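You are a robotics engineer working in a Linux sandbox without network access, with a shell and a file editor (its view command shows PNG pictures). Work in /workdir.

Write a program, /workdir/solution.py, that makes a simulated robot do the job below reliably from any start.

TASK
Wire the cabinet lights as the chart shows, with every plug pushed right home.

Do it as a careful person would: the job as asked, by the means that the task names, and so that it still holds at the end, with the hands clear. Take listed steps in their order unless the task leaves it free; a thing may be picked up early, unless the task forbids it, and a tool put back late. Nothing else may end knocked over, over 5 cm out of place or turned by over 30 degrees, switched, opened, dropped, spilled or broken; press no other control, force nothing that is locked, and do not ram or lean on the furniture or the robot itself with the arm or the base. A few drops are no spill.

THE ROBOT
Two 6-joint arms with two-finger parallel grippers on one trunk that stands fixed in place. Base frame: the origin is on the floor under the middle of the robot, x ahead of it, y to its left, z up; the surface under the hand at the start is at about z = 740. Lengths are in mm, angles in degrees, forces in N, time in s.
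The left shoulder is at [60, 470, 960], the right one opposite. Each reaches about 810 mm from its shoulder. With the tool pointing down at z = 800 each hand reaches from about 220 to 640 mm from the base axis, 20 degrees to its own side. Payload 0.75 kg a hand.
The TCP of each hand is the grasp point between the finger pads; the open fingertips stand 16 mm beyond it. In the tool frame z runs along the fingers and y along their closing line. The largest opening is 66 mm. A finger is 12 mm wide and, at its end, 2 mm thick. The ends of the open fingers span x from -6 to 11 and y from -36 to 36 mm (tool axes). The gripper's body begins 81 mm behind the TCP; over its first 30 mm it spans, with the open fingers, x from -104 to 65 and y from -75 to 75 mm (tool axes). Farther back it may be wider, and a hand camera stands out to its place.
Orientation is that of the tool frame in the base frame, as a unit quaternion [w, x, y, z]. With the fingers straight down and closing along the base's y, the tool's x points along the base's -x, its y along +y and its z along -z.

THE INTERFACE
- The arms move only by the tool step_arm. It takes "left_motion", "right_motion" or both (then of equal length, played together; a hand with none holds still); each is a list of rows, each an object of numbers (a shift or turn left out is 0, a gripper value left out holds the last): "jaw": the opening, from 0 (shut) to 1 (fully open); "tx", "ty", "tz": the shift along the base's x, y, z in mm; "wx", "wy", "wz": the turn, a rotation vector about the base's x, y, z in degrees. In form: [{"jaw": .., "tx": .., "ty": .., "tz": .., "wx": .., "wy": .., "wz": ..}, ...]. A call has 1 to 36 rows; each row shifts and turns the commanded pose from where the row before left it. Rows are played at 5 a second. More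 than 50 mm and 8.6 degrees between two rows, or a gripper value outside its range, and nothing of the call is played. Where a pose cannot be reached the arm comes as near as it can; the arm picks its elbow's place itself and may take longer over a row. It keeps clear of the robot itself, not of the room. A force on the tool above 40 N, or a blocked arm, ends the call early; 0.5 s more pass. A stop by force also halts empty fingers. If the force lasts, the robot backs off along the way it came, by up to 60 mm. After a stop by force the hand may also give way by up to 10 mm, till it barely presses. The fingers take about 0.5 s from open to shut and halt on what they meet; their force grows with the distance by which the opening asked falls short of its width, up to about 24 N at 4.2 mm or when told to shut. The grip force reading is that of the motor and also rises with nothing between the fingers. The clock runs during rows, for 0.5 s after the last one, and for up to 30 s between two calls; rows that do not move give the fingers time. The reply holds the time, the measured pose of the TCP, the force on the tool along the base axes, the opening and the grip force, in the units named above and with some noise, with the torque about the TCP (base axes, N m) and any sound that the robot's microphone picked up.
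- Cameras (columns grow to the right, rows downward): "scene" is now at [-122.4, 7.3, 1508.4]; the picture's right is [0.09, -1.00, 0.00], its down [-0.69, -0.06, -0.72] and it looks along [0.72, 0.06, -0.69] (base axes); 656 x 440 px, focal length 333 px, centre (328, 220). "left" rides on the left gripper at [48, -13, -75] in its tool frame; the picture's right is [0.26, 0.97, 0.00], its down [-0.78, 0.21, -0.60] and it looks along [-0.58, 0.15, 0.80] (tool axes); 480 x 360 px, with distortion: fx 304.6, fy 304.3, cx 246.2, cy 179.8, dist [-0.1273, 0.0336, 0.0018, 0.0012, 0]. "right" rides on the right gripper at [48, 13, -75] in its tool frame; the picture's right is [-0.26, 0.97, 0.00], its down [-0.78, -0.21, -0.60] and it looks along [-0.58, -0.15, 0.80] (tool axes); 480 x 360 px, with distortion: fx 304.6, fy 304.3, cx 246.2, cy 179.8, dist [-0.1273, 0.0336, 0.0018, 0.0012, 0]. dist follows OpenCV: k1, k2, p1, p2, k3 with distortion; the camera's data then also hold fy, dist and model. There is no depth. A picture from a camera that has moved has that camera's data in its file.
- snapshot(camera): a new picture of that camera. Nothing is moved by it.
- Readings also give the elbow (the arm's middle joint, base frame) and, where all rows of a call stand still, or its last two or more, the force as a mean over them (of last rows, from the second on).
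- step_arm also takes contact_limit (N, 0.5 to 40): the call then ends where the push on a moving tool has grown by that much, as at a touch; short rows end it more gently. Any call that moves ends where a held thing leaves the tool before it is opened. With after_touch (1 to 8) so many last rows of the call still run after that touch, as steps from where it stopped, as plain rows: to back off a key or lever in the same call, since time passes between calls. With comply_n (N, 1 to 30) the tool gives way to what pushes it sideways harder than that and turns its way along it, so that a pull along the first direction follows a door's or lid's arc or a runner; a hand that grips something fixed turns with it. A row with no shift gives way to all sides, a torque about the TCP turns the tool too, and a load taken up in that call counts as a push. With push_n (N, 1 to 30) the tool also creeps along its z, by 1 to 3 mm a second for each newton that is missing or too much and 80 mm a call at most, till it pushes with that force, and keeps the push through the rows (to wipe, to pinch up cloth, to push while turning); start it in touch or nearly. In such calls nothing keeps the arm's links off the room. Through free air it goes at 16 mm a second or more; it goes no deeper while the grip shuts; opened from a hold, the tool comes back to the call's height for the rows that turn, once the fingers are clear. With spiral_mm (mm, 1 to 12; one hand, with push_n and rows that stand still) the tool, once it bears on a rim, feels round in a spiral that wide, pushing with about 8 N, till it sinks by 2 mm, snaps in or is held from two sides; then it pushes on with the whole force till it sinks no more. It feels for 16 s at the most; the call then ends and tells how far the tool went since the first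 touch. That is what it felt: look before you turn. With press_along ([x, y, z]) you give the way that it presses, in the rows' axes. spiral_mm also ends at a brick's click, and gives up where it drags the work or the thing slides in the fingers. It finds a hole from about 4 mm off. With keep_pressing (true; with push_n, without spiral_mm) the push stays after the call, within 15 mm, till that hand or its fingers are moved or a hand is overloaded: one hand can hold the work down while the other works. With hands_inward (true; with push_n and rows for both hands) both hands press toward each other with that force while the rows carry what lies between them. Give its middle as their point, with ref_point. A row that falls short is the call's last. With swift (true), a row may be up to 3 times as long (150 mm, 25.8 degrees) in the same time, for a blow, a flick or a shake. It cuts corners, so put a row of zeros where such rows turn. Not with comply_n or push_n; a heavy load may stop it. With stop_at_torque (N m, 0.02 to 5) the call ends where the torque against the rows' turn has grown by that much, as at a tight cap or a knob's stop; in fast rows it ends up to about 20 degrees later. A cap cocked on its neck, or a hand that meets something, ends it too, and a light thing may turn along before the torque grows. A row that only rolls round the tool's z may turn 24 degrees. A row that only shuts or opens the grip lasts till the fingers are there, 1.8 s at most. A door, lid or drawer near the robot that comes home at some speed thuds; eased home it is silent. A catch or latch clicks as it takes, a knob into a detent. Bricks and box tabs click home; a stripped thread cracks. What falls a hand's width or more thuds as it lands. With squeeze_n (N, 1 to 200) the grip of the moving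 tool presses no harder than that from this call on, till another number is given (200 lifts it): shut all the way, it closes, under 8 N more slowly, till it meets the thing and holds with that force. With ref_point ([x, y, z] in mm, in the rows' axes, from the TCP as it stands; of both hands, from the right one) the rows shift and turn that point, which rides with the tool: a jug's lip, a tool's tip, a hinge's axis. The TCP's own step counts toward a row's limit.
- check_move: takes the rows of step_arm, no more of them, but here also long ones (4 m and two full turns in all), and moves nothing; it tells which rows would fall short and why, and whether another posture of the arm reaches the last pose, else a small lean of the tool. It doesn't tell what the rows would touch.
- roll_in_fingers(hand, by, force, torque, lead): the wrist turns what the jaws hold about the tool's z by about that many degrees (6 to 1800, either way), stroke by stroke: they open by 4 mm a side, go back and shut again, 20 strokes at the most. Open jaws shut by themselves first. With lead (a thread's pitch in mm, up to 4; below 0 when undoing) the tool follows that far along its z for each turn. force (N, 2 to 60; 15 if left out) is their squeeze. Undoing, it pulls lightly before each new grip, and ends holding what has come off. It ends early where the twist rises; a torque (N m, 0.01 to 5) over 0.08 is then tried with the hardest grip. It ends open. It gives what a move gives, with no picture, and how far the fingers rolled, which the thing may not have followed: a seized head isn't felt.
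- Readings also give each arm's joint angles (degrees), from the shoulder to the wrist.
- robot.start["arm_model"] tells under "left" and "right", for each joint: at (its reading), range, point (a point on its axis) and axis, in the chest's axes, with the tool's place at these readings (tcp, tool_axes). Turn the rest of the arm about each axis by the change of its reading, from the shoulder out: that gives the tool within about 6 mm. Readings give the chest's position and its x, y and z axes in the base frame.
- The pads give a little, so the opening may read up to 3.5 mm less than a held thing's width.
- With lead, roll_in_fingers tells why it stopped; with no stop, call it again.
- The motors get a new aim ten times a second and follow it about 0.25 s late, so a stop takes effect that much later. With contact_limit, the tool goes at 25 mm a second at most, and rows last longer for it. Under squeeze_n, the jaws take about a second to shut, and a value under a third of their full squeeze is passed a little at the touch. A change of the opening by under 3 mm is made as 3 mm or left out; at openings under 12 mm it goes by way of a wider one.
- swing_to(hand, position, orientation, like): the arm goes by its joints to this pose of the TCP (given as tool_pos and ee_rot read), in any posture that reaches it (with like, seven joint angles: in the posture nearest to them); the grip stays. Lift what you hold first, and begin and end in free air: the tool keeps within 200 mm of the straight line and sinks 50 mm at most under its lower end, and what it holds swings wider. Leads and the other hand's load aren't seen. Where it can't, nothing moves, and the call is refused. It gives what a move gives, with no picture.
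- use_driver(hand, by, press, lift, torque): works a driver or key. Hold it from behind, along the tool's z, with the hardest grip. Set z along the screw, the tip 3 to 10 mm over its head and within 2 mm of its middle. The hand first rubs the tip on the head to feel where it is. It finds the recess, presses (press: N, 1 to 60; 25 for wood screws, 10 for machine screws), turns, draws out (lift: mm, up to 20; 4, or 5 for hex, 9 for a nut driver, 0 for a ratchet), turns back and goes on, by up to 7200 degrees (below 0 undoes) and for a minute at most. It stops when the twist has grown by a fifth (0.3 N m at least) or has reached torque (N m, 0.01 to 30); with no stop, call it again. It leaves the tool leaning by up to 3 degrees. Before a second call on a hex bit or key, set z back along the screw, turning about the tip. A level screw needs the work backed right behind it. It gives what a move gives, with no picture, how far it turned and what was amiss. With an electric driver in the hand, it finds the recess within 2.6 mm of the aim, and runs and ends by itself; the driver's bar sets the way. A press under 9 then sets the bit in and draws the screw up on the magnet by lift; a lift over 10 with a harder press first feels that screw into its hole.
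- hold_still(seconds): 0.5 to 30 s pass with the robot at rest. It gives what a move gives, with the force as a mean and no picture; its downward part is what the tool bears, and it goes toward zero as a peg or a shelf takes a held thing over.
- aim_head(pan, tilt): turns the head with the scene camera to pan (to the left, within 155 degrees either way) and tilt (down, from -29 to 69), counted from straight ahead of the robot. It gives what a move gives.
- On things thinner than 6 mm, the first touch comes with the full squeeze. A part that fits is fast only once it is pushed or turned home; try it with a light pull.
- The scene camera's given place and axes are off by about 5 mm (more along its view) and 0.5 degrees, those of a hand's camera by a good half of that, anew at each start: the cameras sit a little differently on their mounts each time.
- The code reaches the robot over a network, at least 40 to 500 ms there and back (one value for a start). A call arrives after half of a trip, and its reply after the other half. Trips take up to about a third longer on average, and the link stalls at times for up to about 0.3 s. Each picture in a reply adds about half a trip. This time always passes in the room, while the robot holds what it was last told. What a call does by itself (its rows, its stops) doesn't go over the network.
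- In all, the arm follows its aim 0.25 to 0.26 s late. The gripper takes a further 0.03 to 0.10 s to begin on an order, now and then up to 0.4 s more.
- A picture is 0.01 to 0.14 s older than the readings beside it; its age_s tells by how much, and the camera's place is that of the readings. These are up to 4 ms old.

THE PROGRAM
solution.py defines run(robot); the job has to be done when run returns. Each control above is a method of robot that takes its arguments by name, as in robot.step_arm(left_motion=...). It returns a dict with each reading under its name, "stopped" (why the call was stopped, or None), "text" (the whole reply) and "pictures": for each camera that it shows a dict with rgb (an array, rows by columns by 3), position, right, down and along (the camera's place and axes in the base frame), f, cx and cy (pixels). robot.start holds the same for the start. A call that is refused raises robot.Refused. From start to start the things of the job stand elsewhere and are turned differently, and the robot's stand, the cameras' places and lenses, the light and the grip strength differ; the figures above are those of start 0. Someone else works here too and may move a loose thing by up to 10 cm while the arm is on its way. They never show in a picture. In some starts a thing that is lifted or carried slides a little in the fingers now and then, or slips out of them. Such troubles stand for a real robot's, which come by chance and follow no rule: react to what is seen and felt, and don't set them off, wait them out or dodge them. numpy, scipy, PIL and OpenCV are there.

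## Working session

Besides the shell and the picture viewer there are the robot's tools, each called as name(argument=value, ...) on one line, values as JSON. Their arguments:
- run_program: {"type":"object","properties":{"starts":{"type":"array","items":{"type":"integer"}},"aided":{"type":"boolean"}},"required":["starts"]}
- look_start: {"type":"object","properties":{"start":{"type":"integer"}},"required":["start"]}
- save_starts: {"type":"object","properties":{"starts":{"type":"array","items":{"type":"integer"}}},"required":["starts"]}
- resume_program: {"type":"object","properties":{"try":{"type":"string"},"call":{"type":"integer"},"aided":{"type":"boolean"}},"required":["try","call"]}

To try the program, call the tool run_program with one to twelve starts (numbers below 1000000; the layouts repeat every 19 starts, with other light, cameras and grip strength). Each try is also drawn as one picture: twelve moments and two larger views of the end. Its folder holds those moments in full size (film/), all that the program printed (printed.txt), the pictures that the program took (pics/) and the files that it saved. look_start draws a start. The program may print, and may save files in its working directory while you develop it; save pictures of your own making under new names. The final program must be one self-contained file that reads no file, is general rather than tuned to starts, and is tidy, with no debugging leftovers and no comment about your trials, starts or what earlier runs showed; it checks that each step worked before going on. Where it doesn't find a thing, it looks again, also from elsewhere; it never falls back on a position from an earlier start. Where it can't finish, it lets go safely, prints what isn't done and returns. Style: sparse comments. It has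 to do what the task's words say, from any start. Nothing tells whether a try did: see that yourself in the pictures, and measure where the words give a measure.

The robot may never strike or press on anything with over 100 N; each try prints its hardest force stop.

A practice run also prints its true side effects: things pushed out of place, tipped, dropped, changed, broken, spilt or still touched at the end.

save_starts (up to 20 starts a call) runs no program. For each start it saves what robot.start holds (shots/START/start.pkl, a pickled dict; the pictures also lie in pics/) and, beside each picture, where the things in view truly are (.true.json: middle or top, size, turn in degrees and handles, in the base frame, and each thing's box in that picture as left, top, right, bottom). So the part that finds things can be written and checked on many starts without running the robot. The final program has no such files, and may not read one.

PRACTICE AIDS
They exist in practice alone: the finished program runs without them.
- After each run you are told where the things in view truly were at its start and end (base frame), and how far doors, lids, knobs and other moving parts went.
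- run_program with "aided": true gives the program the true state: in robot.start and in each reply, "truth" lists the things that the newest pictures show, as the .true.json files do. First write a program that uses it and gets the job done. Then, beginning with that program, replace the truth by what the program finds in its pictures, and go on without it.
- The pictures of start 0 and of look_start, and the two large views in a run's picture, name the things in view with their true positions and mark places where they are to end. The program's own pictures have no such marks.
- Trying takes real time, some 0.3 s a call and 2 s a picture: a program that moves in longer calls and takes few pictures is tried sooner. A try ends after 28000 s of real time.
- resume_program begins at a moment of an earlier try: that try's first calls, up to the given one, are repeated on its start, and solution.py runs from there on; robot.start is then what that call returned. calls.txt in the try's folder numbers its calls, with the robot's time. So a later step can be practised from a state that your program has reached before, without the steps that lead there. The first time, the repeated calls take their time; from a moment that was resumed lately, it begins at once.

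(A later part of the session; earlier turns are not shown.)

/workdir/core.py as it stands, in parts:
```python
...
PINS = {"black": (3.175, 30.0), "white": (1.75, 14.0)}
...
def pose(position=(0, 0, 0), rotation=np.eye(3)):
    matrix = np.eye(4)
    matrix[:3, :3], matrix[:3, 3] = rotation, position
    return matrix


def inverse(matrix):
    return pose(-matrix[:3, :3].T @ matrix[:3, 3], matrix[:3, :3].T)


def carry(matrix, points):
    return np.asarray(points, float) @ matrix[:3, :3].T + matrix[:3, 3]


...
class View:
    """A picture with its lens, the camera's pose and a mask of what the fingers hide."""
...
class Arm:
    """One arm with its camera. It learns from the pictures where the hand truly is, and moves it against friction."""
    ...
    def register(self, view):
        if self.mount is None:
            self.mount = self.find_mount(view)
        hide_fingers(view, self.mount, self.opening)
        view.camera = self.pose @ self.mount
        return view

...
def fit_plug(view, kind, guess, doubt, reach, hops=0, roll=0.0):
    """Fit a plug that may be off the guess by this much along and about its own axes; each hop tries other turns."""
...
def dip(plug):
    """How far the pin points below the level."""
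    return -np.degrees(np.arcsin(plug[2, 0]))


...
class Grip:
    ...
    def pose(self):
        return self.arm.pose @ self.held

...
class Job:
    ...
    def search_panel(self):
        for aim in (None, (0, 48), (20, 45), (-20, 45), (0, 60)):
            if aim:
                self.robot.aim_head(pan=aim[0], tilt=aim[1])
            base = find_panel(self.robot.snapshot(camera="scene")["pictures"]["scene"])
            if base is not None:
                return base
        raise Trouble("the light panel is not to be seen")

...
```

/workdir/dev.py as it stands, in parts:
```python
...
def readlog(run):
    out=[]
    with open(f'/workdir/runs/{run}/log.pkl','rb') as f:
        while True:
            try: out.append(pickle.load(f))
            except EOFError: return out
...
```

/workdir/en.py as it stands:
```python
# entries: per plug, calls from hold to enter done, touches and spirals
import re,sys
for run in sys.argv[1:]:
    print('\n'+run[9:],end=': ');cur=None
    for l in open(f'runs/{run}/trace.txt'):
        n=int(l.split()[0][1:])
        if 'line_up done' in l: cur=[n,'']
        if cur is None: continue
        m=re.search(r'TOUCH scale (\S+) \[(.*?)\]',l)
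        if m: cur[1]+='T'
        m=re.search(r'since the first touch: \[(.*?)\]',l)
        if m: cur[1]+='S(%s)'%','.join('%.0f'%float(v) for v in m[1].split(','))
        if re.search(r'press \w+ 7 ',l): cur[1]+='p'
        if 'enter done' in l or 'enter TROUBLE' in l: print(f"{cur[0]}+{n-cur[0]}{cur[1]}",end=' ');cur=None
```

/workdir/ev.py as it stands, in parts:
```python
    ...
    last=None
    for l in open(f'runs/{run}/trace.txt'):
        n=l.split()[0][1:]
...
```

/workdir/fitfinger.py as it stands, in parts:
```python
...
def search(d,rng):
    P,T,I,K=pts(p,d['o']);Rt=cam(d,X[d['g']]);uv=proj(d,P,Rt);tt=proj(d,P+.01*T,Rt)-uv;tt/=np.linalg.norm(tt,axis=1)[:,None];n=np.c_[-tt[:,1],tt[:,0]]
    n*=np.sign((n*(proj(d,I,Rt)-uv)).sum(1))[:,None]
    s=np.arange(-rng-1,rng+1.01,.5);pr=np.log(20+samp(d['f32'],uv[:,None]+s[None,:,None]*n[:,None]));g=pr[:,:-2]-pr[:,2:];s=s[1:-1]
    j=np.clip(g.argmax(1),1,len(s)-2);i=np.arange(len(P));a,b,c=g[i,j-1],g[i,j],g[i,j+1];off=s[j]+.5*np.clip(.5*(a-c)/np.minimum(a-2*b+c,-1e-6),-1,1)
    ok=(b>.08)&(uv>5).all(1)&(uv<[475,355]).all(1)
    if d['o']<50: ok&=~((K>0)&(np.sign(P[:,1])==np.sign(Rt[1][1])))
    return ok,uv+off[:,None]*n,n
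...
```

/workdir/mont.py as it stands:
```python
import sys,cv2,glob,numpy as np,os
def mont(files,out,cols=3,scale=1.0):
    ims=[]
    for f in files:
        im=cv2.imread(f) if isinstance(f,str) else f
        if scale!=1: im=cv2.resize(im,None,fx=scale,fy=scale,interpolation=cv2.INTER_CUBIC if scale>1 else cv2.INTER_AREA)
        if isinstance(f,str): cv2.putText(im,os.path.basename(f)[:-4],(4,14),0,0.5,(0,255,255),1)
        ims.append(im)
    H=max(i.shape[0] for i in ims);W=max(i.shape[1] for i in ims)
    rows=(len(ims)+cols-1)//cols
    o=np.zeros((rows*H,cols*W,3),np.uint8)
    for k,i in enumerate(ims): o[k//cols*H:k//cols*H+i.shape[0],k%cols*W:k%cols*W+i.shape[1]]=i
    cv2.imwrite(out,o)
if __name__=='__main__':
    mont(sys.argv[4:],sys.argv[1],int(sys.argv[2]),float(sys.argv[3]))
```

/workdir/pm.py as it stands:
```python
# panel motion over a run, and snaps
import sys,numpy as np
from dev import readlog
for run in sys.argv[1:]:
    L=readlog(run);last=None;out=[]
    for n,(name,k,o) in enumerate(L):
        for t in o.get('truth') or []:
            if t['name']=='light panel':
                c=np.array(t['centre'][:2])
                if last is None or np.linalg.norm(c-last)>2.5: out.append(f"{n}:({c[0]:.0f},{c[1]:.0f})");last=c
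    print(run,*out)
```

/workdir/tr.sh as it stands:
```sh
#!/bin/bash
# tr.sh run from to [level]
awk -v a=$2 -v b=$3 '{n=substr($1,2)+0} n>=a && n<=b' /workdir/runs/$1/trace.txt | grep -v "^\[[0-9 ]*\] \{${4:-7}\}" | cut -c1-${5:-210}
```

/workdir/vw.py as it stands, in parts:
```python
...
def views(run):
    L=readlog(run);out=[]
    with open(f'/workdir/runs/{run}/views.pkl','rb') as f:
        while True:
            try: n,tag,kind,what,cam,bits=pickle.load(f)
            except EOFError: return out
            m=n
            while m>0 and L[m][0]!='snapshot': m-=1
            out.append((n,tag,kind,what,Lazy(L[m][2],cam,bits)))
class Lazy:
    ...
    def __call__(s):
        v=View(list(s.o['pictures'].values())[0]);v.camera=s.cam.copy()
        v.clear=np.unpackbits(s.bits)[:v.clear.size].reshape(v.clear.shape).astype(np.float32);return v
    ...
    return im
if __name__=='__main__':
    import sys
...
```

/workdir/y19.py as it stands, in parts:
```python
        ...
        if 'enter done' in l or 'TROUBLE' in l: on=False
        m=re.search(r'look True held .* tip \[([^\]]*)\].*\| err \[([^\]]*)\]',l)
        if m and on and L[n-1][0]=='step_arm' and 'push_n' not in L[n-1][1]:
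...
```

View /workdir/v/a.png

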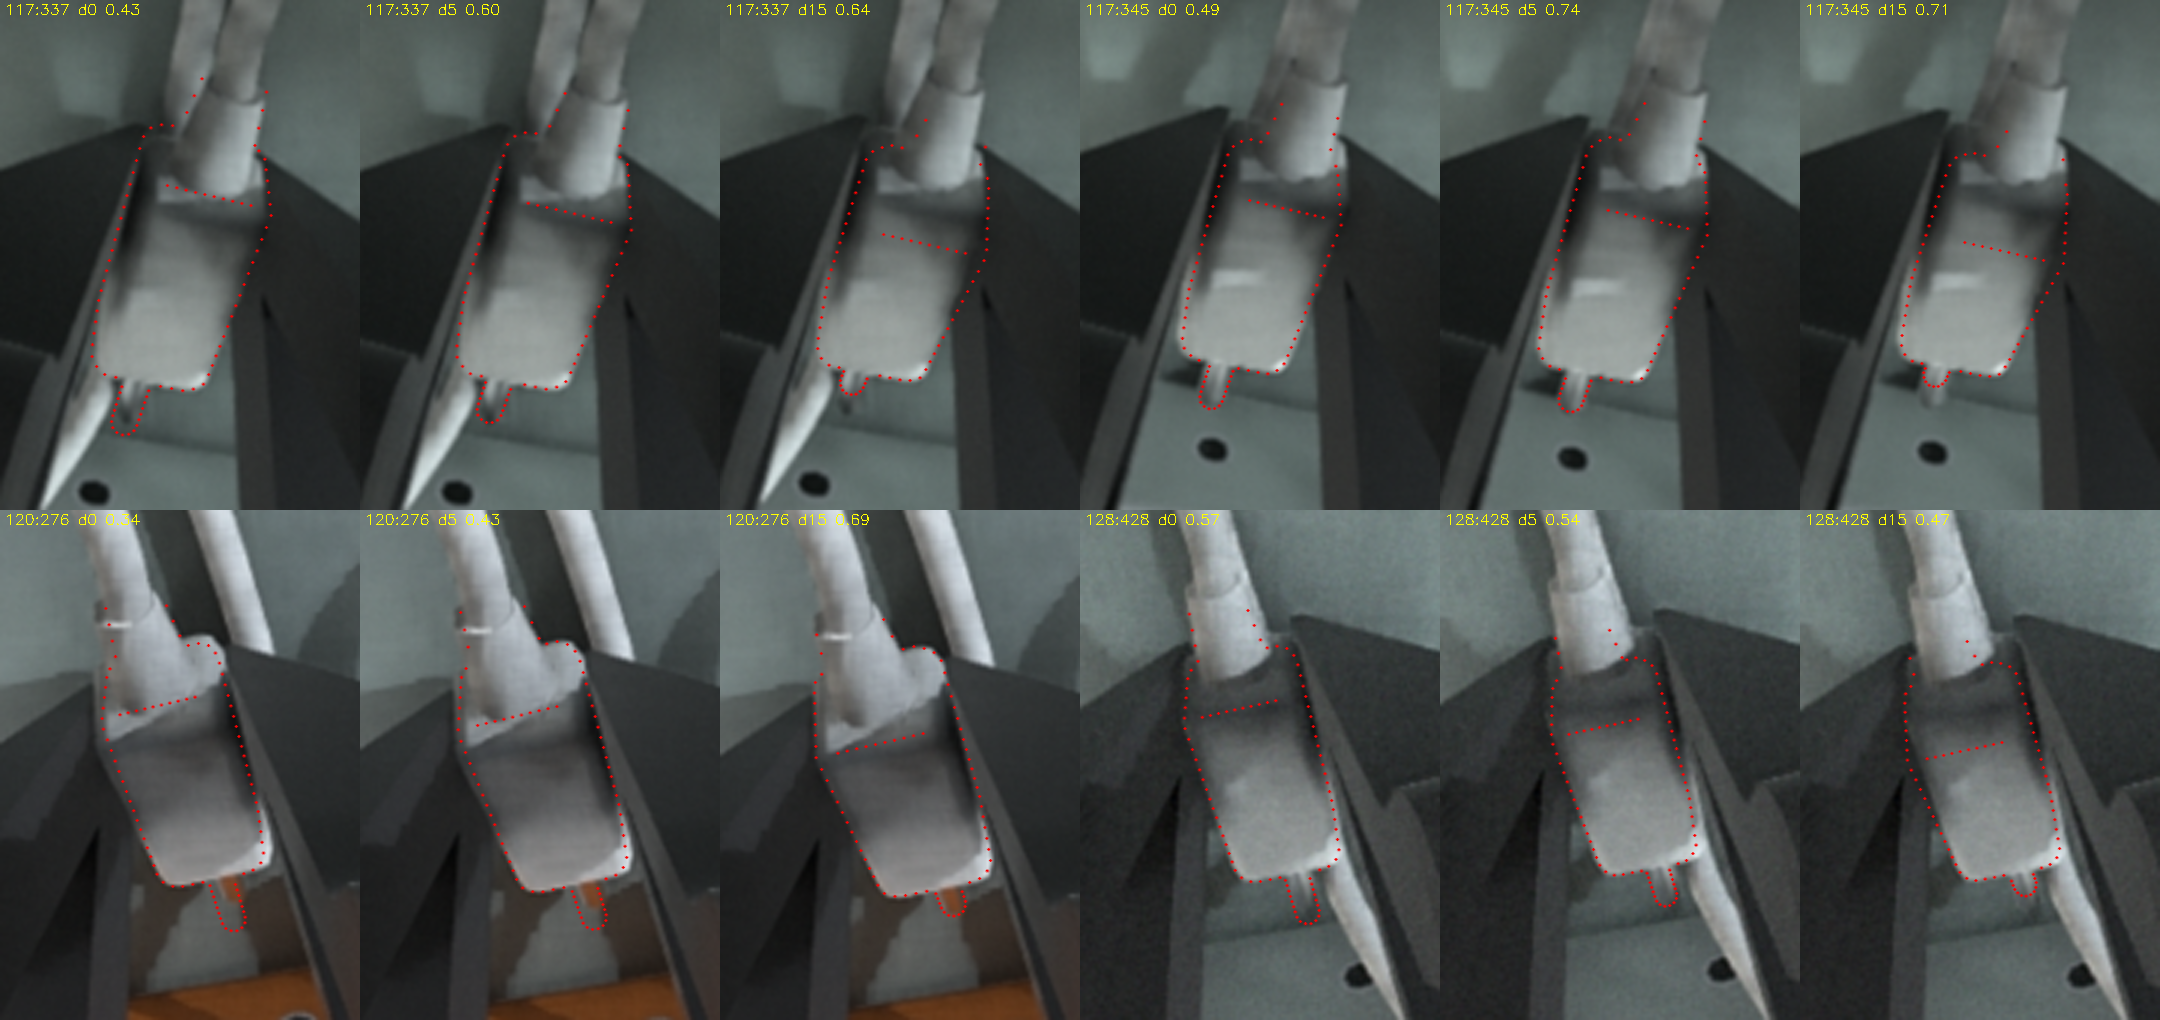

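```bash
cd /workdir && ./tr.sh 022_start116 20 28 7 260; echo; ./tr.sh 022_start114 550 562 7 200; echo; ./tr.sh 022_start118 618 700 5 200 | grep -v shove; echo; ./tr.sh 022_start120 327 334 7 200;  ./tr.sh 022_start120 352 446 7 200 | awk '/shove/{n++; if(n%2) next} {print}' | sed 's/held//; s/look True//; s/the left tool went since the first touch//'
```

```text
[20 39] grasp left r-0 12.0 p5 share 0.77 [ 0.3 -0.1  9.1] [210.5 235.5   6.5] h-0 d-0 | err [-1.5 -1.5 -0.5] true d0
[22 45]     look False 0.90 held [ 0.5 -0.1  9.1] tip [ -6.9 179.2  51. ] h-0 d-1 | err [-1.9 -1.8  0.2] true d-1
[24 47]     look True 0.95 held [ 0.4 -0.2  8.9] tip [ 76.5 165.7 117. ] h0 d5 | err [-0.3 -0.3  0.2] true d5
[24 47] regain_sight done
[25 50] carry_over done
[26 51]    !! left left hand out of reach, approached as far as the arm can: row 2 (row 2: the arm would meet the robot's body; short by 3.0 mm and 0.0 degrees)
[26 51] settle TROUBLE the left hand was stopped on its way
[26 51] line_up TROUBLE the left hand was stopped on its way
[26 51] connect TROUBLE the left hand was stopped on its way
[28 61]    press left 3 [497.4, 293.1, 776.5] [1.3, -0.57, 4.99]

[550 954] plugs 0.0 [ 134.2 -259.6    6.5] h-23 d0 0.86 58 [];
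[550 954] FIND ('white', ['lamp C'], 'splitter C') [ 134.2 -259.6    6.5] h-23 d0 lamp C
[552 960]   measure [ 133.1 -259.5    7.7] h-22 d0 | err [-0.1  0.7 -1.3] true d1
[555 964]   measure [ 132.6 -259.9    7.9] h-23 d1 | err [-0.5  0.4 -1.1] true d1
[557 968]    press right 3 [472.9, -186.6, 774.9] [0.6, 0.86, 5.47]
[559 970] grasp right r0 12.0 p4 share 0.08 [-0.4 -0.   7.2] [ 133.2 -258.4    7.9] h-22 d1 | err [-0.9  0.8 -4.1] true d3
[561 977]     look True 0.78 held [-0.8 -0.1  3.3] tip [ -12.9 -312.    45.5] h-0 d4 | err [-0.8  0.   1.1] true d4
[561 977] carry_over done
[561 977] line_up TROUBLE the plug lies askew in the fingers
[561 977] connect TROUBLE the plug lies askew in the fingers

[622 821] depth lamp C 14.102101170675585
[622 821] depth lamp B 13.922925007661938
[625 827] depth splitter C 13.827860904668814
[625 827] depth splitter B 14.016939619234122
[625 827] depth splitter A 14.150356431157377
[625 827] depth splitter IN 30.0
[627 830] depth lamp A 11.464314337824625
[632 834] depth lamp A 11.155948663530246
[638 840]    drag [-6.5  6.1  1. ]
[644 849]    press right 5 [306.4, -57.5, 774.6] [-5.07, -8.32, 7.93]
[645 851]    press right 20 [308.8, -52.7, 774.6] [0.01, -6.44, 20.3]
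[645 851] hold_panel done
[656 864]    !! left stopped in row 3 (left hand): the force on the tool passed its limit at 40 N (the readings are from after the stop); the commanded pose is now the measured one
[657 865]    !! left heard: pop
[659 866] NOT HOME lamp A roll -0.0
[665 873]    drag [-6.4  5.8  2.7]
[677 881]    press left 7 [317.3, 186.7, 784.4] [-12.19, 6.36, 5.94]
[679 884]    press left 10 [324.1, 186.0, 785.8] [-14.4, 6.61, 4.01] the left tool went since the first touch: [6.9, -0.5, 1.1] stopped in row 10 (left hand): it sank and bears again, or is held from 
[680 884] enter done
[680 884] start_over done
[690 896]    !! left heard: snap
[695 901] HOME lamp A roll -0.0
[697 904] secure done
[697 904] depth switch OUT 30.0
[697 904] depth switch IN 30.0
[700 911] depth driver OUT 30.0
[700 911] inspect done

[327 473] plugs 0.0 [-13.7 -58.5   6.5] h-0 d0 1.00 10 []; [ 209.4 -194.1    6.5] h-0 d0 0.87 34 []; [164.6  29.3   8.2] h26 d23 0.85 65 []; [ 209.1 -115.     6.5] h-1 d0 0.76 79 [1];
[327 473] FIND ('white', ['lamp A'], 'splitter A') [167.   31.   16.7] h24 d53 lamp A
[332 486]   measure [164.2  30.5  10.5] h27 d21 | err [-1.1  0.4 -0.2] true d20
[332 486] grasp TROUBLE the plug is out of reach
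[332 486] connect TROUBLE the plug is out of reach
[334 490] let_go done
[354 534] grasp right r-0 12.0 p47 share 0.95 [-0.6  0.4 16.2] [165.5  30.6  11.6] h26 d22 | err [-0.8  0.4  0.9] true d20
[357 543]      0.96  [-0.3  0.4 14.9] tip [-26.2  61.2  24.7] h2 d39 | err [-1.7  1.5  2.3] true d37
[357 543] carry_over done
[359 546]    press right 3 [334.6, 57.5, 798.8] [5.74, 12.56, -1.39]
[360 550]    press right 8 [331.7, 61.9, 775.6] [-1.36, -0.05, 4.96]
[362 553]    press right 1 [333.0, 62.8, 775.7] [-1.18, 2.29, 7.52]
[365 554]      0.50  [-2.8 -0.2 10.9] tip [-11.8  64.    7.2] h-0 d1 | err [ 1.2  1.2 -2.3] true d2
[365 554] LEVEL - p6 share 0.50 [-2.8 -0.2 10.9] [-38.8  64.2   7.8] h-0 d1 | err [ 1.2  1.2 -2.3] true d2
[367 556]      0.75  [-2.8 -0.1 11. ] tip [-11.6  60.3  10.2] h0 d0 | err [ 1.4  1.2 -1.8] true d1
[367 556] line_up done
[371 562]    press left 5 [478.3, 243.5, 771.6] [-7.85, 3.53, 6.27]
[372 564]    press left 20 [481.4, 241.4, 771.5] [0.65, 2.45, 19.48]
[372 564] hold_panel done
[373 566]    drag [-5.4 -9.8  0.6]
[374 566]      0.59  [-2.7 -0.1 10.9] tip [-7.6 59.  13.9] h0 d-0 | err [ 1.4  0.9 -2.1] true d1
[376 567]      0.57  [-2.7 -0.1 10.8] tip [-7.2 59.   5.6] h0 d0 | err [ 0.8  1.  -1.2] true d2
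[378 568]      0.73  [-2.6 -0.1 10.8] tip [-4.2 59.6  7.9] h0 d0 | err [ 0.8  0.6 -1.9] true d1
[380 570]      0.73  [-2.6 -0.1 10.8] tip [-2.2 58.7  8.8] h0 d0 | err [ 0.8  0.7 -2.1] true d1
[382 571]      0.75  [-2.6 -0.1 10.7] tip [-1.9 60.2  9. ] h-0 d0 | err [ 1.1  1.3 -1.9] true d1
[384 572]      0.71  [-2.5 -0.1 10.7] tip [-3.1 58.2  8.1] h0 d0 | err [ 0.9  1.2 -1.9] true d1
[386 574]      0.73  [-2.5 -0.1 10.6] tip [-2.9 59.5 11. ] h0 d-0 | err [ 1.1  0.4 -2. ] true d1
[388 575]      0.72  [-2.5 -0.1 10.5] tip [ 0.2 61.2 12.3] h-0 d-0 | err [ 1.2  1.2 -1.9] true d1
[390 576]      0.71  [-2.5 -0.  10.4] tip [ 0.9 59.3 15.1] h0 d1 | err [ 0.9  1.3 -1.7] true d1
[392 578]      0.69  [-2.4 -0.  10.3] tip [ 0.6 62.4 17.4] h0 d0 | err [ 0.6  1.3 -0.6] true d1
[393 580]    press right 7 [347.9, 59.1, 785.1] [-14.57, -18.43, 2.33]
[394 580]      0.72  [-2.3 -0.  10.3] tip [ 0.7 66.  16.1] h0 d0 | err [ 0.7  0.9 -0.8] true d1
[395 586]    press right 10 [348.3, 59.9, 783.9] [-15.81, -7.42, 0.69] the right tool went since the first touch: [0.6, 1.1, -1.1] stopped in row 10 (right hand): the force on the tool passed its limi
[396 586]      0.62  [-2.3 -0.2 10.3] tip [ 0.7 67.7 13.8] h2 d3 | err [ 1.8  0.  -1.1] true d3
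[396 586]   TOUCH scale 0.996 [ 0.5 67.8 14.1]
[400 590]      0.67  [-2.  -0.1  9.9] tip [-6.6 59.3 12. ] h-0 d-0 | err [ 1.4 -0.6 -1.1] true d0
[402 591]      0.77  [-2.  -0.1  9.9] tip [-3.8 59.7 12.3] h-0 d-0 | err [ 1.2 -0.1 -0.9] true d0
[404 592]      0.78  [-2.   0.   9.7] tip [-2.3 60.5 16. ] h0 d0 | err [ 1.7  0.3 -1. ] true d1
[406 594]      0.77  [-1.9 -0.   9.8] tip [-1.7 62.  15.3] h0 d-0 | err [ 1.3 -0.1 -0.7] true d1
[408 595]      0.58  [-1.9  0.   9.6] tip [-2.4 60.2 15. ] h-0 d-0 | err [ 0.6  0.3 -0.1] true d0
[410 596]      0.83  [-1.8  0.   9.7] tip [-3.2 59.1 13. ] h0 d0 | err [ 0.8  0.  -0.9] true d1
[412 598]      0.82  [-1.8  0.   9.7] tip [-2.5 60.3 11.1] h0 d0 | err [ 0.5  0.2 -0.8] true d1
[414 599]      0.79  [-1.8  0.   9.6] tip [ 1.  60.1 11.8] h-0 d-0 | err [ 1.   0.2 -0.3] true d0
[416 600]      0.79  [-1.8  0.   9.6] tip [ 1.4 60.  12. ] h0 d0 | err [ 1.4 -0.  -0. ] true d1
[418 602]      0.78  [-1.8  0.   9.5] tip [ 1.5 60.2 12.3] h-0 d1 | err [ 0.5  0.2 -0.5] true d1
[419 604]    press right 7 [349.5, 53.9, 781.2] [-13.78, -18.71, 5.9]
[420 604]      0.77  [-1.8 -0.   9.5] tip [ 1.5 60.2 12.3] h-0 d1 | err [ 0.5  0.4 -0.3] true d1
[421 616]    press right 10 [357.2, 54.5, 776.0] [-17.24, -13.36, 3.29] the right tool went since the first touch: [7.1, 0.8, -4.4] stopped in row 10 (right hand): the force on the tool passed its lim
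[422 616]      0.88  [0.2 0.  7.8] tip [ 4.8 60.2 14.8] h-0 d-11 | err [-0.8  0.2  0.1] true d-8
[422 616] enter done
[424 619]      shove [-0.2 -8.7 -6.4] [-21.7  59.8  17.4] p3.3
[426 622]      shove [17.  11.8  0.5] [-20.8  60.5  17.3] p3.4
[428 625]      shove [24.6  7.1  3.2] [-16.3  59.6  19.1] p4.0
[430 627]    !! right stopped in row 3 (right hand): the force on the tool passed its limit at 40 N (the readings are from after the stop); the commanded pose is now the measured one
[430 627]      shove [31. 11. -0.] [-13.5  60.4  20.5] p4.2
[432 629]      0.49  [ 0.2 -0.2  9.5] tip [-41.7  78.5   9.9] h4 d-1 | err [ 1.4 -0.2 -1.7] true d1
[432 629] NOT HOME lamp A roll 6.0
[441 644] depth lamp A None
[444 647] depth lamp A None
[444 647] secure done
[446 650] plugs 0.0 [-63.7  76.1   8.7] h69 d2 0.94 37 [];
[446 650] FIND ('white', ['lamp A'], 'splitter A') [-63.7  76.1   8.7] h69 d2 lamp A
```

```bash
cd /workdir && cat runs/0[12]*/trace.txt 2>/dev/null | grep '!!' | sed 's/^\[[0-9 ]*\] *//; s/[0-9][0-9.]*/N/g' | cut -c1-150 | sort | uniq -c | sort -rn | head -20; grep -l "left the\|slip" runs/*/trace.txt runs/*/calls.txt 2>/dev/null | head; grep -h "TROUBLE" runs/01[6-9]*/trace.txt runs/022*/trace.txt | sed 's/^\[[0-9 ]*\] *//' | sort | uniq -c | sort -rn
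```

```text
    142 !! left heard: snap
     89 !! right heard: snap
     17 !! right right hand out of reach, approached as far as the arm can: row N (row N: joint N at its end (N is at the shoulder); short by N mm and N degre
      9 !! left stopped in row N (left hand): the force on the tool passed its limit at N N (the readings are from after the stop); the commanded pose is now 
      6 !! right stopped in row N (right hand): the force on the tool passed its limit at N N (the readings are from after the stop); the commanded pose is no
      4 !! left left hand out of reach, approached as far as the arm can: row N (row N: the arm would meet the robot's body; short by N mm and N degrees)
      3 !! right right hand out of reach, approached as far as the arm can: row N (row N: the arm would meet the robot's body; short by N mm and N degrees)
      3 !! left heard: pop
      1 !! right stopped in row N (left hand): the force on the tool passed its limit at N N (the readings are from after the stop); the commanded pose is now
      1 !! right right hand out of reach, approached as far as the arm can: row N (row N: joint N, N at its end (N is at the shoulder); short by N mm and N de
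      1 !! left left hand out of reach, approached as far as the arm can: row N (row N: the arm is stretched; short by N mm and N degrees)
      1 !! left left hand out of reach, approached as far as the arm can: row N (row N: joint N at its end (N is at the shoulder); short by N mm and N degrees
runs/009_start9/trace.txt
     39 grasp TROUBLE the plug is not where it was
     39 connect TROUBLE the plug is not where it was
      8 connect TROUBLE the left hand was stopped on its way
      6 grasp TROUBLE the fingers do not hold the plug
      6 connect TROUBLE the fingers do not hold the plug
      5 settle TROUBLE the left hand was stopped on its way
      5 connect TROUBLE the plug is held at a bad angle
      5 carry_over TROUBLE the plug is held at a bad angle
      4 find TROUBLE no loose black plug is to be seen
      4 connect TROUBLE the right hand was stopped on its way
      4 connect TROUBLE no loose black plug is to be seen
      3 settle TROUBLE the right hand was stopped on its way
      3 grasp TROUBLE the right hand was stopped on its way
      3 grasp TROUBLE the left hand was stopped on its way
      2 line_up TROUBLE the plug lies askew in the fingers
      2 grasp TROUBLE the plug is out of reach
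      2 connect TROUBLE the plug lies askew in the fingers
      2 connect TROUBLE the plug is out of reach
      2 carry_over TROUBLE the left hand was stopped on its way
      1 set_down TROUBLE the left hand was stopped on its way
      1 line_up TROUBLE the left hand was stopped on its way
      1 let_go TROUBLE the left hand was stopped on its way
      1 hold_panel TROUBLE the right hand was stopped on its way
      1 find TROUBLE no loose white plug is to be seen
      1 enter TROUBLE the left hand was stopped on its way
      1 connect TROUBLE no loose white plug is to be seen
```

```bash
cd /workdir && grep -n "left the\|slip" runs/009_start9/trace.txt | cut -c1-300; grep -h "out of reach, app" runs/019*/trace.txt runs/022*/trace.txt | cut -c1-260 | sed 's/hand out of reach, approached as far as the arm can//' | head -30; python pm.py $(ls runs | grep ^022_) | cut -c1-200; python en.py $(ls runs | grep ^022_) | tail -8 | cut -c1-200
```

```text
889:[595 824]    !! right stopped in row 3 (right hand): the held thing left the tool; the commanded pose is now the measured one
[338 488]    !! left left : row 3 (row 3: the arm would meet the robot's body; short by 3.0 mm and 5.0 degrees)
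[340 492]    !! left left : row 1 (row 1: the arm would meet the robot's body; short by 6.0 mm and 0.0 degrees)
[362 536]    !! left left : row 12 (row 12: joint 2 at its end (1 is at the shoulder); short by 3.0 mm and 1.0 degrees)
[456 925]    !! left left : row 25 (row 25: the arm is stretched; short by 3.0 mm and 3.0 degrees)
[92 171]    press right 20 [253.3, 16.7, 769.0] [0.55, -5.94, 15.99] right : row 10 (row 10: the arm would meet the robot's body; short by 0.0 mm and 0.0 degrees)
[409 556]    !! left left : row 2 (row 2: the arm would meet the robot's body; short by 21.0 mm and 2.0 degrees)
[424 594]    !! right right : row 1 (row 1: the arm would meet the robot's body; short by 20.0 mm and 1.0 degrees)
[447 667]    !! right right : row 2 (row 2: the arm would meet the robot's body; short by 4.0 mm and 0.0 degrees)
[26 51]    !! left left : row 2 (row 2: the arm would meet the robot's body; short by 3.0 mm and 0.0 degrees)
[594 829]    press right 10 [425.0, 25.0, 805.6] [-6.95, -9.51, 1.2] right : row 10 (row 10: joint 2 at its end (1 is at the shoulder); short by 0.0 mm and 0.0 degrees)
022_start114 0:(403,60) 610:(408,60)
022_start115 0:(353,10)
022_start116 0:(353,60)
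022_start117 0:(353,-40)
022_start118 0:(403,110) 485:(405,112)
022_start120 0:(443,-27) 425:(446,-26) 427:(449,-25)
022_start123 0:(453,10)
022_start127 0:(453,60)
022_start128 0:(448,131) 87:(448,134)
022_start130 0:(453,60) 675:(456,61)
022_start131 0:(453,160) 515:(455,162)
022_start132 0:(453,160) 413:(455,162) 665:(458,162)
118: 28+31p 96+23p 163+19p 215+19 278+19pS(7,0,-2) 342+31p 409+21p 465+21pS(6,-1,1) 523+23p 579+31p 
120: 28+19 90+25pS(12,0,0) 161+21p 214+21p 279+31pS(6,-1,0) 367+55pS(1,1,-1)TpS(7,1,-4) 464+29pS(6,0,6) 526+21pS(8,0,-0) 586+19p 635+23pS(8,-0,1) 690+23pS(6,-1,-1) 774+25p 
123: 26+19 85+23pS(6,-0,0) 157+23pS(18,0,1) 214+21pS(17,1,1) 284+29p 356+21p 454+21p 516+29p 578+31pS(7,-1,1) 650+19p 
127: 27+19 93+23pS(16,0,3) 154+21 220+17 288+37pS(8,0,1) 370+35pS(6,5,1) 447+29p 510+21pS(7,0,-0) 563+21pS(7,-0,-1) 630+27p 703+27p 
128: 24+19 106+21pS(16,0,2) 165+27pS(16,0,1) 224+23pS(12,1,0) 270+25p 372+21pS(8,-0,1) 430+42pS(92,-1,18)p 510+17p 568+44pp 639+21p 
130: 34+23pS(12,-0,0) 107+21pS(12,-0,-0) 170+21p 229+21pS(12,-0,-0) 305+68pS(8,-2,11)pS(9,4,-1) 414+25pS(6,1,3) 476+36pS(2,1,-1)TpS(6,0,-1) 586+25pS(6,-0,-2) 644+21pS(8,-2,-2) 699+21p 
131: 29+23pS(6,-0,-1) 92+33p 167+21p 220+43pS(17,0,1)p 306+23pS(5,-1,4) 366+21pS(7,0,1) 433+27p 491+21pS(8,-0,1) 552+21p 600+21pS(8,-0,1) 
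132: 25+19 86+19p 147+19 201+23pS(7,-0,2) 320+21p 368+46pS(3,-5,-1)TpS(6,-0,2) 455+19pS(8,0,-0) 554+23pS(7,-1,-3) 697+31p 760+23p 
```

```bash
cd /workdir && f(){ ./tr.sh $1 $2 $3 7 230 | awk '/shove/{n++; if(n%2) next} {print}' | sed 's/held//; s/look True//; s/the [a-z]* tool went since the first touch//'; }; f 022_start128 420 480; echo; f 022_start130 296 378
```

```text
[420 584]      0.85  [-7.2 -0.4 19.6] tip [ -12.7 -210.2   31.9] h-1 d29 | err [ 3.4 -1.7 -2.1] true d28
[420 584] carry_over done
[422 588]    press right 3 [340.7, -70.6, 790.9] [-4.5, -5.08, 7.87]
[423 591]    press right 8 [341.5, -68.4, 776.1] [-2.22, -1.9, 9.05]
[425 594]    press right 1 [341.0, -70.5, 776.4] [-5.2, -6.68, 6.36]
[428 595]      0.57  [-8.6 -1.1 12.3] tip [  -6.7 -215.4    7.4] h-0 d-2 | err [ 6.3 -2.2 -5.6] true d3
[428 595] LEVEL - p1 share 0.57 [-8.6 -1.1 12.3] [ -33.7 -215.2    6.3] h-0 d-2 | err [ 6.3 -2.2 -5.6] true d3
[430 596]      0.60  [-7.  -0.6 10.1] tip [ -13.4 -209.3   10.3] h0 d4 | err [ 4.7 -1.5 -3.9] true d6
[430 596] line_up done
[434 603]    press left 5 [492.0, 134.8, 775.9] [-8.07, 5.46, 5.38]
[435 605]    press left 20 [495.0, 132.4, 775.9] [0.94, 3.29, 18.26]
[435 605] hold_panel done
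[436 606]    drag [-5.1 -7.3  0.7]
[437 606]      0.63  [-7.  -0.6 10. ] tip [  -7.4 -208.4   16.9] h0 d4 | err [ 4.6 -1.6 -3.5] true d5
[439 608]      0.57  [-6.8 -0.5 10. ] tip [  -7.2 -208.5   10.5] h0 d0 | err [ 4.8 -1.6 -3.3] true d2
[441 609]      0.63  [-6.7 -0.5  9.9] tip [  -4.  -211.4   10.9] h-0 d-0 | err [ 5.  -2.2 -4.2] true d2
[443 610]      0.66  [-6.6 -0.4  9.8] tip [  -4.2 -211.     6.3] h0 d1 | err [ 4.8 -2.  -3.4] true d3
[445 611]      0.66  [-6.5 -0.5  9.7] tip [  -3.  -211.     6.6] h-0 d0 | err [ 5.  -2.  -3.3] true d2
[447 612]      0.69  [-6.4 -0.5  9.6] tip [  -4.5 -211.6    7.7] h0 d0 | err [ 4.5 -1.6 -4.1] true d2
[448 614]    press right 7 [353.1, -62.8, 788.2] [-6.46, -4.81, -1.9]
[449 614]      0.68  [-5.  -0.1  7.6] tip [   1.5 -206.8   20. ] h0 d1 | err [ 3.5 -1.8 -1.7] true d3
[450 637]    press right 10 [445.2, -64.1, 806.6] [-13.3, -4.47, -0.1] : [92.4, -1.2, 18.3]
[451 637]      0.61  [-4.9 -0.1  7.7] tip [  93.5 -205.9   38.4] h2 d0 | err [ 2.5 -0.6 -2.4] true d2
[456 642]      0.78  [-4.7 -0.1  7.8] tip [  -5.9 -210.8   12.7] h-0 d-0 | err [ 3.1 -1.7 -1.5] true d1
[458 643]      0.83  [-4.6 -0.1  7.8] tip [  -4.8 -210.4   10.9] h-0 d0 | err [ 3.2 -1.2 -2. ] true d2
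[460 644]      0.87  [-4.8 -0.1  7.7] tip [  -1.5 -210.6   11.2] h0 d0 | err [ 3.5 -1.7 -1.8] true d2
[462 645]      0.83  [-4.7 -0.1  7.8] tip [  -3.5 -208.5   11.2] h0 d0 | err [ 3.5 -0.6 -1.8] true d2
[464 646]      0.65  [-4.7 -0.1  7.8] tip [  -1.5 -210.3   11.3] h-0 d-0 | err [ 3.5 -1.2 -1.8] true d1
[466 648]      0.83  [-4.7 -0.   7.7] tip [   0.4 -211.9   11.2] h-0 d0 | err [ 3.4 -0.9 -1.7] true d2
[468 649]      0.82  [-4.6 -0.   7.5] tip [   2.9 -210.3   12.5] h-0 d-0 | err [ 2.9 -1.3 -2.5] true d2
[470 650]      0.82  [-4.7 -0.   7.5] tip [   4.6 -210.2   11.5] h-0 d0 | err [ 3.6 -1.1 -2.5] true d2
[471 652]    press right 7 [357.9, -66.4, 779.8] [-12.06, -11.78, 3.96]
[472 652]      0.77  [-4.8 -0.   7.6] tip [   6.5 -210.    11.4] h-0 d1 | err [ 3.5 -0.8 -2.3] true d2
[472 652] enter done
[474 654]      shove [ 8.5 -4.  -1. ] [ -22.7 -210.2   18.8] p5.0
[476 656]      shove [11.3 -2.  -3.4] [ -21.2 -210.    18.6] p5.1
[478 659]      shove [22.1  2.6 -0.4] [ -20.7 -209.8   18.5] p5.0
[480 661]    !! right heard: snap
[480 661]      shove [23.2 -2.1  1.6] [ -16.1 -210.8   18. ] p5.6

[296 445]    press left 3 [349.4, 13.0, 792.8] [1.93, -3.97, 3.04]
[297 449]    press left 8 [347.8, 11.4, 773.8] [-1.81, -0.19, 8.13]
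[299 452]    press left 1 [347.9, 12.4, 774.1] [-4.48, 5.67, 7.0]
[302 453]      0.77  [-8.6  0.6 12.7] tip [ -5.9 -52.8   4. ] h1 d0 | err [ 3.1  0.9 -3.8] true d1
[302 453] LEVEL - p4 share 0.77 [-8.6  0.6 12.7] [-32.9 -53.1   4.2] h1 d0 | err [ 3.1  0.9 -3.8] true d1
[305 455]      0.80  [-8.6  0.6 12.7] tip [-12.6 -57.3  10.6] h0 d0 | err [ 3.4  0.7 -3.3] true d0
[305 455] line_up done
[309 462]    press right 5 [320.5, -191.5, 769.4] [-4.71, -4.09, 6.77]
[310 464]    press right 20 [322.1, -188.2, 769.6] [0.71, -2.68, 20.64]
[310 464] hold_panel done
[311 465]    drag [-6.2 10.2  0.7]
[312 465]      0.78  [-8.5  0.7 12.7] tip [ -6.7 -61.2  19.1] h-0 d-0 | err [ 3.3  0.8 -3.1] true d0
[314 467]      0.69  [-8.5  0.6 12.6] tip [ -5.6 -54.9   3.2] h0 d1 | err [ 3.4  1.1 -3.6] true d0
[316 468]      0.71  [-8.4  0.6 12.6] tip [ -2.6 -57.2   7.6] h-0 d0 | err [ 3.4  0.8 -3.2] true d0
[318 469]      0.75  [-8.4  0.6 12.5] tip [ -2.7 -56.8   5.5] h-0 d0 | err [ 3.3  0.2 -2.5] true d0
[320 471]      0.81  [-8.3  0.6 12.4] tip [ -4.7 -57.2   9.1] h-0 d0 | err [ 3.3  0.9 -2.8] true d0
[322 472]      0.80  [-8.4  0.6 12.3] tip [ -1.7 -57.3  11.1] h-0 d0 | err [ 3.3  0.7 -2.8] true d0
[324 473]      0.80  [-8.4  0.6 12.4] tip [ -1.5 -58.5  12.9] h0 d-0 | err [ 3.5  0.5 -3.1] true d0
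[326 475]      0.70  [-8.4  0.7 12.4] tip [  1.3 -59.1  15.2] h0 d-0 | err [ 2.3  0.9 -2.9] true d-1
[328 476]      0.59  [-8.5  0.7 12.5] tip [  2.9 -60.4  18.4] h-0 d-0 | err [ 2.9  0.6 -2.7] true d0
[330 477]      0.66  [-8.4  0.7 12.6] tip [  2.8 -61.3  14.4] h-0 d0 | err [ 2.8  0.9 -3.5] true d0
[331 479]    press left 7 [356.7, 5.9, 783.1] [-13.77, 13.97, 3.04]
[332 479]      0.52  [-8.4  0.7 12.6] tip [  2.9 -62.3  12.5] h-0 d1 | err [ 2.9  0.9 -3.3] true d0
[333 490]    press left 10 [364.4, 4.2, 794.4] [-16.16, 5.59, 0.34] : [7.9, -1.6, 11.3] stopped in row 10 (left hand): it sank and bears again, or is  from two sides; the commanded pose 
[334 490]      0.01  [-8.4  0.7 12.6] tip [ 10.  -64.4  22.7] h-1 d2 | err [7.  0.  1.8] true d31
[342 498]      0.08  [-8.4  0.7 12.6] tip [ -5.1 -57.4  14.3] h0 d-0 | err [6.9 0.4 2.2] true d27
[344 500]      0.45  [-3.4  0.7 15.2] tip [-12.6 -58.6  -1.7] h-0 d29 | err [ 1.6  0.5 -2.5] true d28
[351 507]     look False 0.85  [-4.4  0.8 15.6] tip [ -5.2 -57.9  13.2] h-0 d-4 | err [ 2.9  0.1 -1.5] true d-5
[353 508]      0.78  [-4.3  0.7 15.6] tip [ -4.8 -57.2   9.1] h-0 d1 | err [ 2.2  0.9 -1.5] true d0
[355 510]     look False 0.86  [-4.3  0.8 15.6] tip [ -3.  -58.9  12.9] h-0 d0 | err [ 3.   0.1 -1.1] true d-1
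[357 511]      0.82  [-4.4  0.7 15.6] tip [ -2.5 -56.   13.5] h0 d0 | err [ 3.5  0.8 -1.4] true d-1
[359 512]      0.86  [-4.4  0.8 15.6] tip [ -1.6 -60.2  16.3] h-0 d-0 | err [ 4.4  0.8 -1.9] true d-2
[361 513]      0.78  [-4.5  0.7 16. ] tip [ -2.7 -58.8  15.4] h-0 d-1 | err [ 4.3  0.2 -2.2] true d-1
[363 515]      0.73  [-4.6  0.8 16.1] tip [ -1.8 -63.2  18. ] h-0 d0 | err [ 4.2  1.  -2. ] true d0
[365 516]      0.83  [-4.4  0.8 15.7] tip [ -2.4 -58.   13.7] h0 d2 | err [ 4.6  0.9 -1.7] true d0
[367 518]      0.78  [-4.4  0.8 15.7] tip [ -0.1 -59.7  15.8] h-0 d0 | err [ 3.9  0.4 -2.2] true d-1
[369 519]      0.70  [-4.4  0.8 15.7] tip [  4.4 -57.4  15.7] h0 d0 | err [ 4.4  0.5 -2.3] true d-1
[370 521]    press left 7 [353.4, 6.4, 784.3] [-9.65, 12.08, 3.74]
[371 521]      0.62  [-4.4  0.8 15.7] tip [  4.5 -60.7  13.4] h0 d1 | err [ 4.5  0.3 -2.3] true d-1
[372 526]    press left 10 [362.4, 10.3, 783.3] [-11.02, 4.71, 1.11] : [9.0, 3.9, -1.2] stopped in row 10 (left hand): it sank and bears again, or is  from two sides; the commanded pose 
[373 526]      0.53  [-4.3  0.8 16.3] tip [ 12.8 -57.    9.8] h-0 d4 | err [ 4.9  1.1 -2.6] true d2
[373 526] enter done
[375 529]      shove [1.3 2.2 1.5] [-25.4 -57.9  24. ] p27.7
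[377 532]      shove [ 9.5 -1.5 -1.3] [-25.  -58.2  23.9] p27.7
```

```bash
cd /workdir && cat > t2.py <<'E'
import re,glob,numpy as np
np.set_printoptions(precision=2,suppress=True,linewidth=200)
rows=[]
for f in sorted(glob.glob('runs/022*/trace.txt')+glob.glob('runs/019*/trace.txt')):
    side=None;op=0;seg=[]
    def flush():
        global seg
        if len(seg)>2: rows.append(np.r_[np.median(seg,0),int(f.split('start')[1].split('/')[0])])
        seg=[]
    for l in open(f):
        m=re.search(r'\] grasp (left|right) r\S+ (\S+) p',l)
        if m: flush();side=1 if m[1]=='left' else -1;op=float(m[2]);n=int(l[1:].split()[0])
        if 'FIND' in l: kind=int('black' in l)
        if 'TOUCH' in l or 'enter done' in l: flush();side=None
        m=re.search(r'look True (\S+) held \[(.*?)\] tip \[(.*?)\].*err \[(.*?)\] true d(\S+)',l)
        if m and side:
            h,t,e=[np.array(m[i].split(),float) for i in (2,3,4)]
            if -14<t[0]<2 and t[2]<22: seg.append([side,kind,op,h[1]*side,0.5*e[0]-0.85*e[2],e[0],e[2],float(m[1]),n])
    flush()
R=np.array(rows)
for kind in (0,1):
  for dia in (0,1):
    S=R[(R[:,1]==kind)&((R[:,2]>14)==dia)]
    if len(S)<3: continue
    A=np.c_[S[:,3],np.ones(len(S))];k=np.linalg.lstsq(A,S[:,4],rcond=None)[0]
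    print('black' if kind else 'white','diamond' if dia else 'flat',len(S),'y sd',S[:,3].std().round(2),'ray err mean/sd',S[:,4].mean().round(2),S[:,4].std().round(2),'fit',k,'resid',(S[:,4]-A@k).std().round(2))
print(R[np.argsort(-abs(R[:,4]))[:25]])
print(R[np.argsort(-abs(R[:,3]))[:15]])
E
python t2.py
```

```text
white flat 133 y sd 0.24 ray err mean/sd 0.82 1.71 fit [4.34 0.9 ] resid 1.36
white diamond 3 y sd 0.26 ray err mean/sd 1.47 2.96 fit [10.47  1.12] resid 1.09
black flat 97 y sd 0.12 ray err mean/sd 0.28 0.59 fit [2.28 0.44] resid 0.52
[[ -1.     0.    11.8    0.     9.76  18.6   -0.5    0.7  990.   109.  ]
 [ -1.     0.    11.8   -0.15   6.17  12.7    0.2    0.67 769.   109.  ]
 [ -1.     0.    15.9    0.4    5.55   2.6   -4.8    0.48 347.   101.  ]
 [ -1.     0.    11.9    0.4    5.21   4.5   -3.3    0.66 418.   128.  ]
 [  1.     0.    11.8    0.4    5.2    7.1   -2.     0.67 870.   109.  ]
 [ -1.     0.    11.9    0.5    4.33   2.9   -3.4    0.69 420.   131.  ]
 [  1.     0.    11.9    0.7    3.82   3.4   -2.5    0.78 292.   130.  ]
 [ -1.     0.    12.     0.45   3.81   2.9   -2.75   0.67 724.    96.  ]
 [ -1.     0.    11.8   -0.1    3.34   6.45  -0.15   0.77 930.   109.  ]
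 [ -1.     0.    12.     0.3    3.33   3.    -2.2    0.73 447.   123.  ]
 [ -1.     0.    11.8    0.3    3.25   2.2   -2.3    0.68 573.   123.  ]
 [ -1.     0.    11.9    0.2    3.22   2.5   -2.4    0.82 552.   104.  ]
 [  1.     1.    12.     0.3    3.13   1.5   -2.8    0.68 264.   117.  ]
 [ -1.     0.    12.     0.    -3.12  -7.4   -0.6    0.79 635.   112.  ]
 [  1.     0.    12.2    0.3    2.9    2.2   -2.     0.74 355.   127.  ]
 [  1.     0.    12.     0.3    2.87   2.1   -2.2    0.77 359.   116.  ]
 [  1.     0.    11.8    0.5    2.86   2.8   -1.6    0.8  652.   109.  ]
 [  1.     0.    11.9    0.15   2.85   2.35  -1.9    0.77 505.   128.  ]
 [  1.     0.    11.8    0.3    2.83   2.1   -1.9    0.78 356.   108.  ]
 [ -1.     0.    11.9    0.2    2.8    2.2   -2.1    0.71 406.   106.  ]
 [ -1.     0.    11.9    0.4    2.79   1.35  -2.5    0.75 755.   132.  ]
 [ -1.     0.    11.8    0.2    2.77   1.2   -2.5    0.79 660.   101.  ]
 [  1.     0.    11.8   -0.6   -2.62  -2.7    1.5    0.71 321.    99.  ]
 [  1.     0.    11.9    0.2    2.56   0.95  -2.5    0.66 266.   128.  ]
 [  1.     0.    11.9    0.3    2.46   1.7   -1.9    0.74 308.   132.  ]]
[[  1.     0.    11.9    0.9    2.03   1.    -1.7    0.69 269.   104.  ]
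 [  1.     0.    11.9    0.7    3.82   3.4   -2.5    0.78 292.   130.  ]
 [  1.     0.    11.8   -0.6   -2.62  -2.7    1.5    0.71 321.    99.  ]
 [  1.     0.    11.8    0.5    2.86   2.8   -1.6    0.8  652.   109.  ]
 [ -1.     0.    12.    -0.5   -1.22  -0.1    1.5    0.7  576.   114.  ]
 [ -1.     0.    11.9    0.5    4.33   2.9   -3.4    0.69 420.   131.  ]
 [  1.     0.    11.9   -0.45  -0.05   0.2    0.1    0.6  273.   118.  ]
 [ -1.     0.    12.     0.45   3.81   2.9   -2.75   0.67 724.    96.  ]
 [ -1.     0.    11.8    0.4   -0.08  -0.4   -0.1    0.74 556.   113.  ]
 [ -1.     0.    11.8   -0.4   -0.4    0.15   0.65   0.59 603.    95.  ]
 [  1.     0.    12.     0.4    2.38   1.2   -2.1    0.69 260.   114.  ]
 [ -1.     0.    11.9    0.4    2.79   1.35  -2.5    0.75 755.   132.  ]
 [  1.     0.    11.8    0.4    5.2    7.1   -2.     0.67 870.   109.  ]
 [ -1.     0.    12.     0.4   -1.7   -5.1   -1.1    0.74 542.   112.  ]
 [ -1.     0.    11.8   -0.4   -1.74  -2.5    0.5    0.72 725.   101.  ]]
```

```bash
cd /workdir && nproc && cat > t3.py <<'E'
# replay of the in-hand fits with other priors
import sys,re,os,pickle
from vw import *
from multiprocessing import Pool
class R: pass
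def segs(run):
    L=readlog(run);r=R();r.start=L[0][2];mount={}
    for s in ('left','right'):
        a=Arm(r,s,pose());a.register(View(r.start['pictures'][s]));mount[s]=a.mount
    tr=open(f'runs/{run}/trace.txt').read().split('\n');V=views(run)
    spans=[];a=None
    for l in tr:
        if not l: continue
        n=int(l[1:].split()[0])
        m=re.search(r'\] grasp (left|right) r\S+ (\S+) p',l)
        if m: a=[n,m[1],float(m[2])]
        if 'LEVEL' in l and a: a[0]=n-1
        if a and ('press' in l and ' 7 [' in l and a[1] in l or 'enter done' in l or 'TROUBLE' in l) and n>a[0]+6: spans.append(a+[n]);a=None
    org=None;orgs={}
    for n,(name,k,o) in enumerate(L):
        for t in o.get('truth') or []:
            if t['name']=='light panel' and name in('start','snapshot'): org=np.array([t['centre'][0]-63,t['centre'][1]+10,758.])
        orgs[n]=org
    out=[]
    for n0,side,op,n1 in spans:
        F={}
        for w in V:
            if n0<=w[0]<=n1 and w[1]=='fit': F.setdefault(w[0],w)
        X_={w[0]:w for w in V if n0<=w[0]<=n1 and w[1]=='fix' and w[2]==side and w[3]}
        seq=[]
        for n,w in sorted(F.items()):
            v=w[4]();hand=v.camera@inverse(mount[side]);tru=None
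            if n in X_:
                cam=X_[n][4].cam;T=[t for t in L[n][2].get('truth',[]) if t['name']==w[2]+' plug']
                if T: tru=(cam@inverse(mount[side]),[(np.array(t['centre'])-orgs[n],90-t['tilt']) for t in T])
            seq.append((n,v,hand,inverse(hand)@w[3][0],tru))
        if len(seq)>3: out.append((run,w[2],op,seq))
    return out
def replay(kind,op,seq,ya,yb,anchor,xz=0.5,pd=0.3):
    roll=45.0 if op>14 else 0.0;held=seq[0][3];E=[]
    def fit(v,hand,d,reach,hops):
        h=held.copy()
        if anchor: h[1,3]=0
        return fit_plug(v,kind,hand@h,d,reach,hops,roll)
    for i,(n,v,hand,_,tru) in enumerate(seq):
        if i==0:
            seen,sh=fit(v,hand,(4,max(yb,0.6*(not anchor)),3,0,0.5,0.4),14,0)
        else:
            seen,sh=fit(v,hand,(xz,ya,xz,0,pd,0.2),0,0)
            if sh<0.85:
                s2,h2=fit(v,hand,(5,yb,4,0,8,0.4),20,2)
                if h2>max(sh+0.17,0.4): seen,sh=s2,h2
        if sh>0.3: held=inverse(hand)@seen
        if tru and i>=len(seq)-3:
            P=tru[0]@held;c=carry(P,(PINS[kind][1]/2-5,0,0));q,d=min(tru[1],key=lambda t:np.linalg.norm(t[0]-c))
            e=c-q;dd=dip(P)-d;E.append([*e,dd,e[2]-np.radians(dd)*(18+PINS[kind][1]/2),sh])
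    return np.median(E,0) if E else np.full(6,np.nan)
VAR=eval(sys.argv[1])
def job(run):
    return [(run,seq[0][0],kind,[replay(kind,op,seq,*v) for v in VAR]) for run,kind,op,seq in segs(run)]
if __name__=='__main__':
    runs=[r for r in sorted(os.listdir('runs')) if r[:3] in('019','022') and r[-3:]!='109']
    with Pool(os.cpu_count()) as p: res=sum(p.map(job,runs,1),[])
    pickle.dump(res,open('t3.pkl','wb'))
    for kind in('white','black'):
        A=np.array([r[3] for r in res if r[2]==kind]);A=A[~np.isnan(A).any((1,2))]
        print(kind,len(A))
        for j,v in enumerate(VAR): print('  ',v,'mean',A[:,j].mean(0),'rms',np.sqrt((A[:,j]**2).mean(0))[:5],'tipz>2:',(abs(A[:,j,4])>2).sum(),'>3:',(abs(A[:,j,4])>3).sum())
E
time OMP_NUM_THREADS=1 timeout 570 python t3.py "[(0.3,0.4,0),(0.15,0.15,1),(0.3,0.3,1),(0.2,0.2,1,1.0),(0.1,0.1,1)]"
```

```text
2
white 130
   (0.3, 0.4, 0) mean [ 0.4  -0.02 -0.5   0.62 -0.78  0.74] rms [1.57 0.56 1.32 2.38 1.45] tipz>2: 23 >3: 4
   (0.15, 0.15, 1) mean [ 0.36 -0.04 -0.52  0.37 -0.71  0.74] rms [1.33 0.54 0.84 2.07 1.21] tipz>2: 13 >3: 1
   (0.3, 0.3, 1) mean [ 0.3  -0.02 -0.48  0.3  -0.61  0.75] rms [1.35 0.53 0.93 2.57 1.18] tipz>2: 16 >3: 1
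   (0.2, 0.2, 1, 1.0) mean [ 0.36 -0.04 -0.5   0.29 -0.64  0.75] rms [1.43 0.54 0.96 2.61 1.2 ] tipz>2: 14 >3: 1
   (0.1, 0.1, 1) mean [ 0.38 -0.05 -0.58  0.33 -0.71  0.74] rms [1.36 0.54 0.93 2.35 1.17] tipz>2: 12 >3: 1
black 92
   (0.3, 0.4, 0) mean [-0.02 -0.04 -0.3   0.07 -0.35  0.66] rms [0.59 0.43 0.55 0.77 0.69] tipz>2: 2 >3: 0
   (0.15, 0.15, 1) mean [ 0.03 -0.01 -0.43  0.07 -0.47  0.66] rms [0.55 0.42 0.61 0.68 0.71] tipz>2: 1 >3: 0
   (0.3, 0.3, 1) mean [-0.02 -0.03 -0.34  0.13 -0.42  0.66] rms [0.56 0.42 0.53 0.62 0.62] tipz>2: 0 >3: 0
   (0.2, 0.2, 1, 1.0) mean [-0.07 -0.02 -0.3   0.08 -0.35  0.66] rms [0.9  0.42 0.86 0.65 0.96] tipz>2: 2 >3: 1
   (0.1, 0.1, 1) mean [ 0.08  0.01 -0.5   0.06 -0.54  0.66] rms [0.54 0.42 0.67 0.59 0.69] tipz>2: 0 >3: 0
real	7m49.589s
user	14m59.231s
sys	0m5.264s
```

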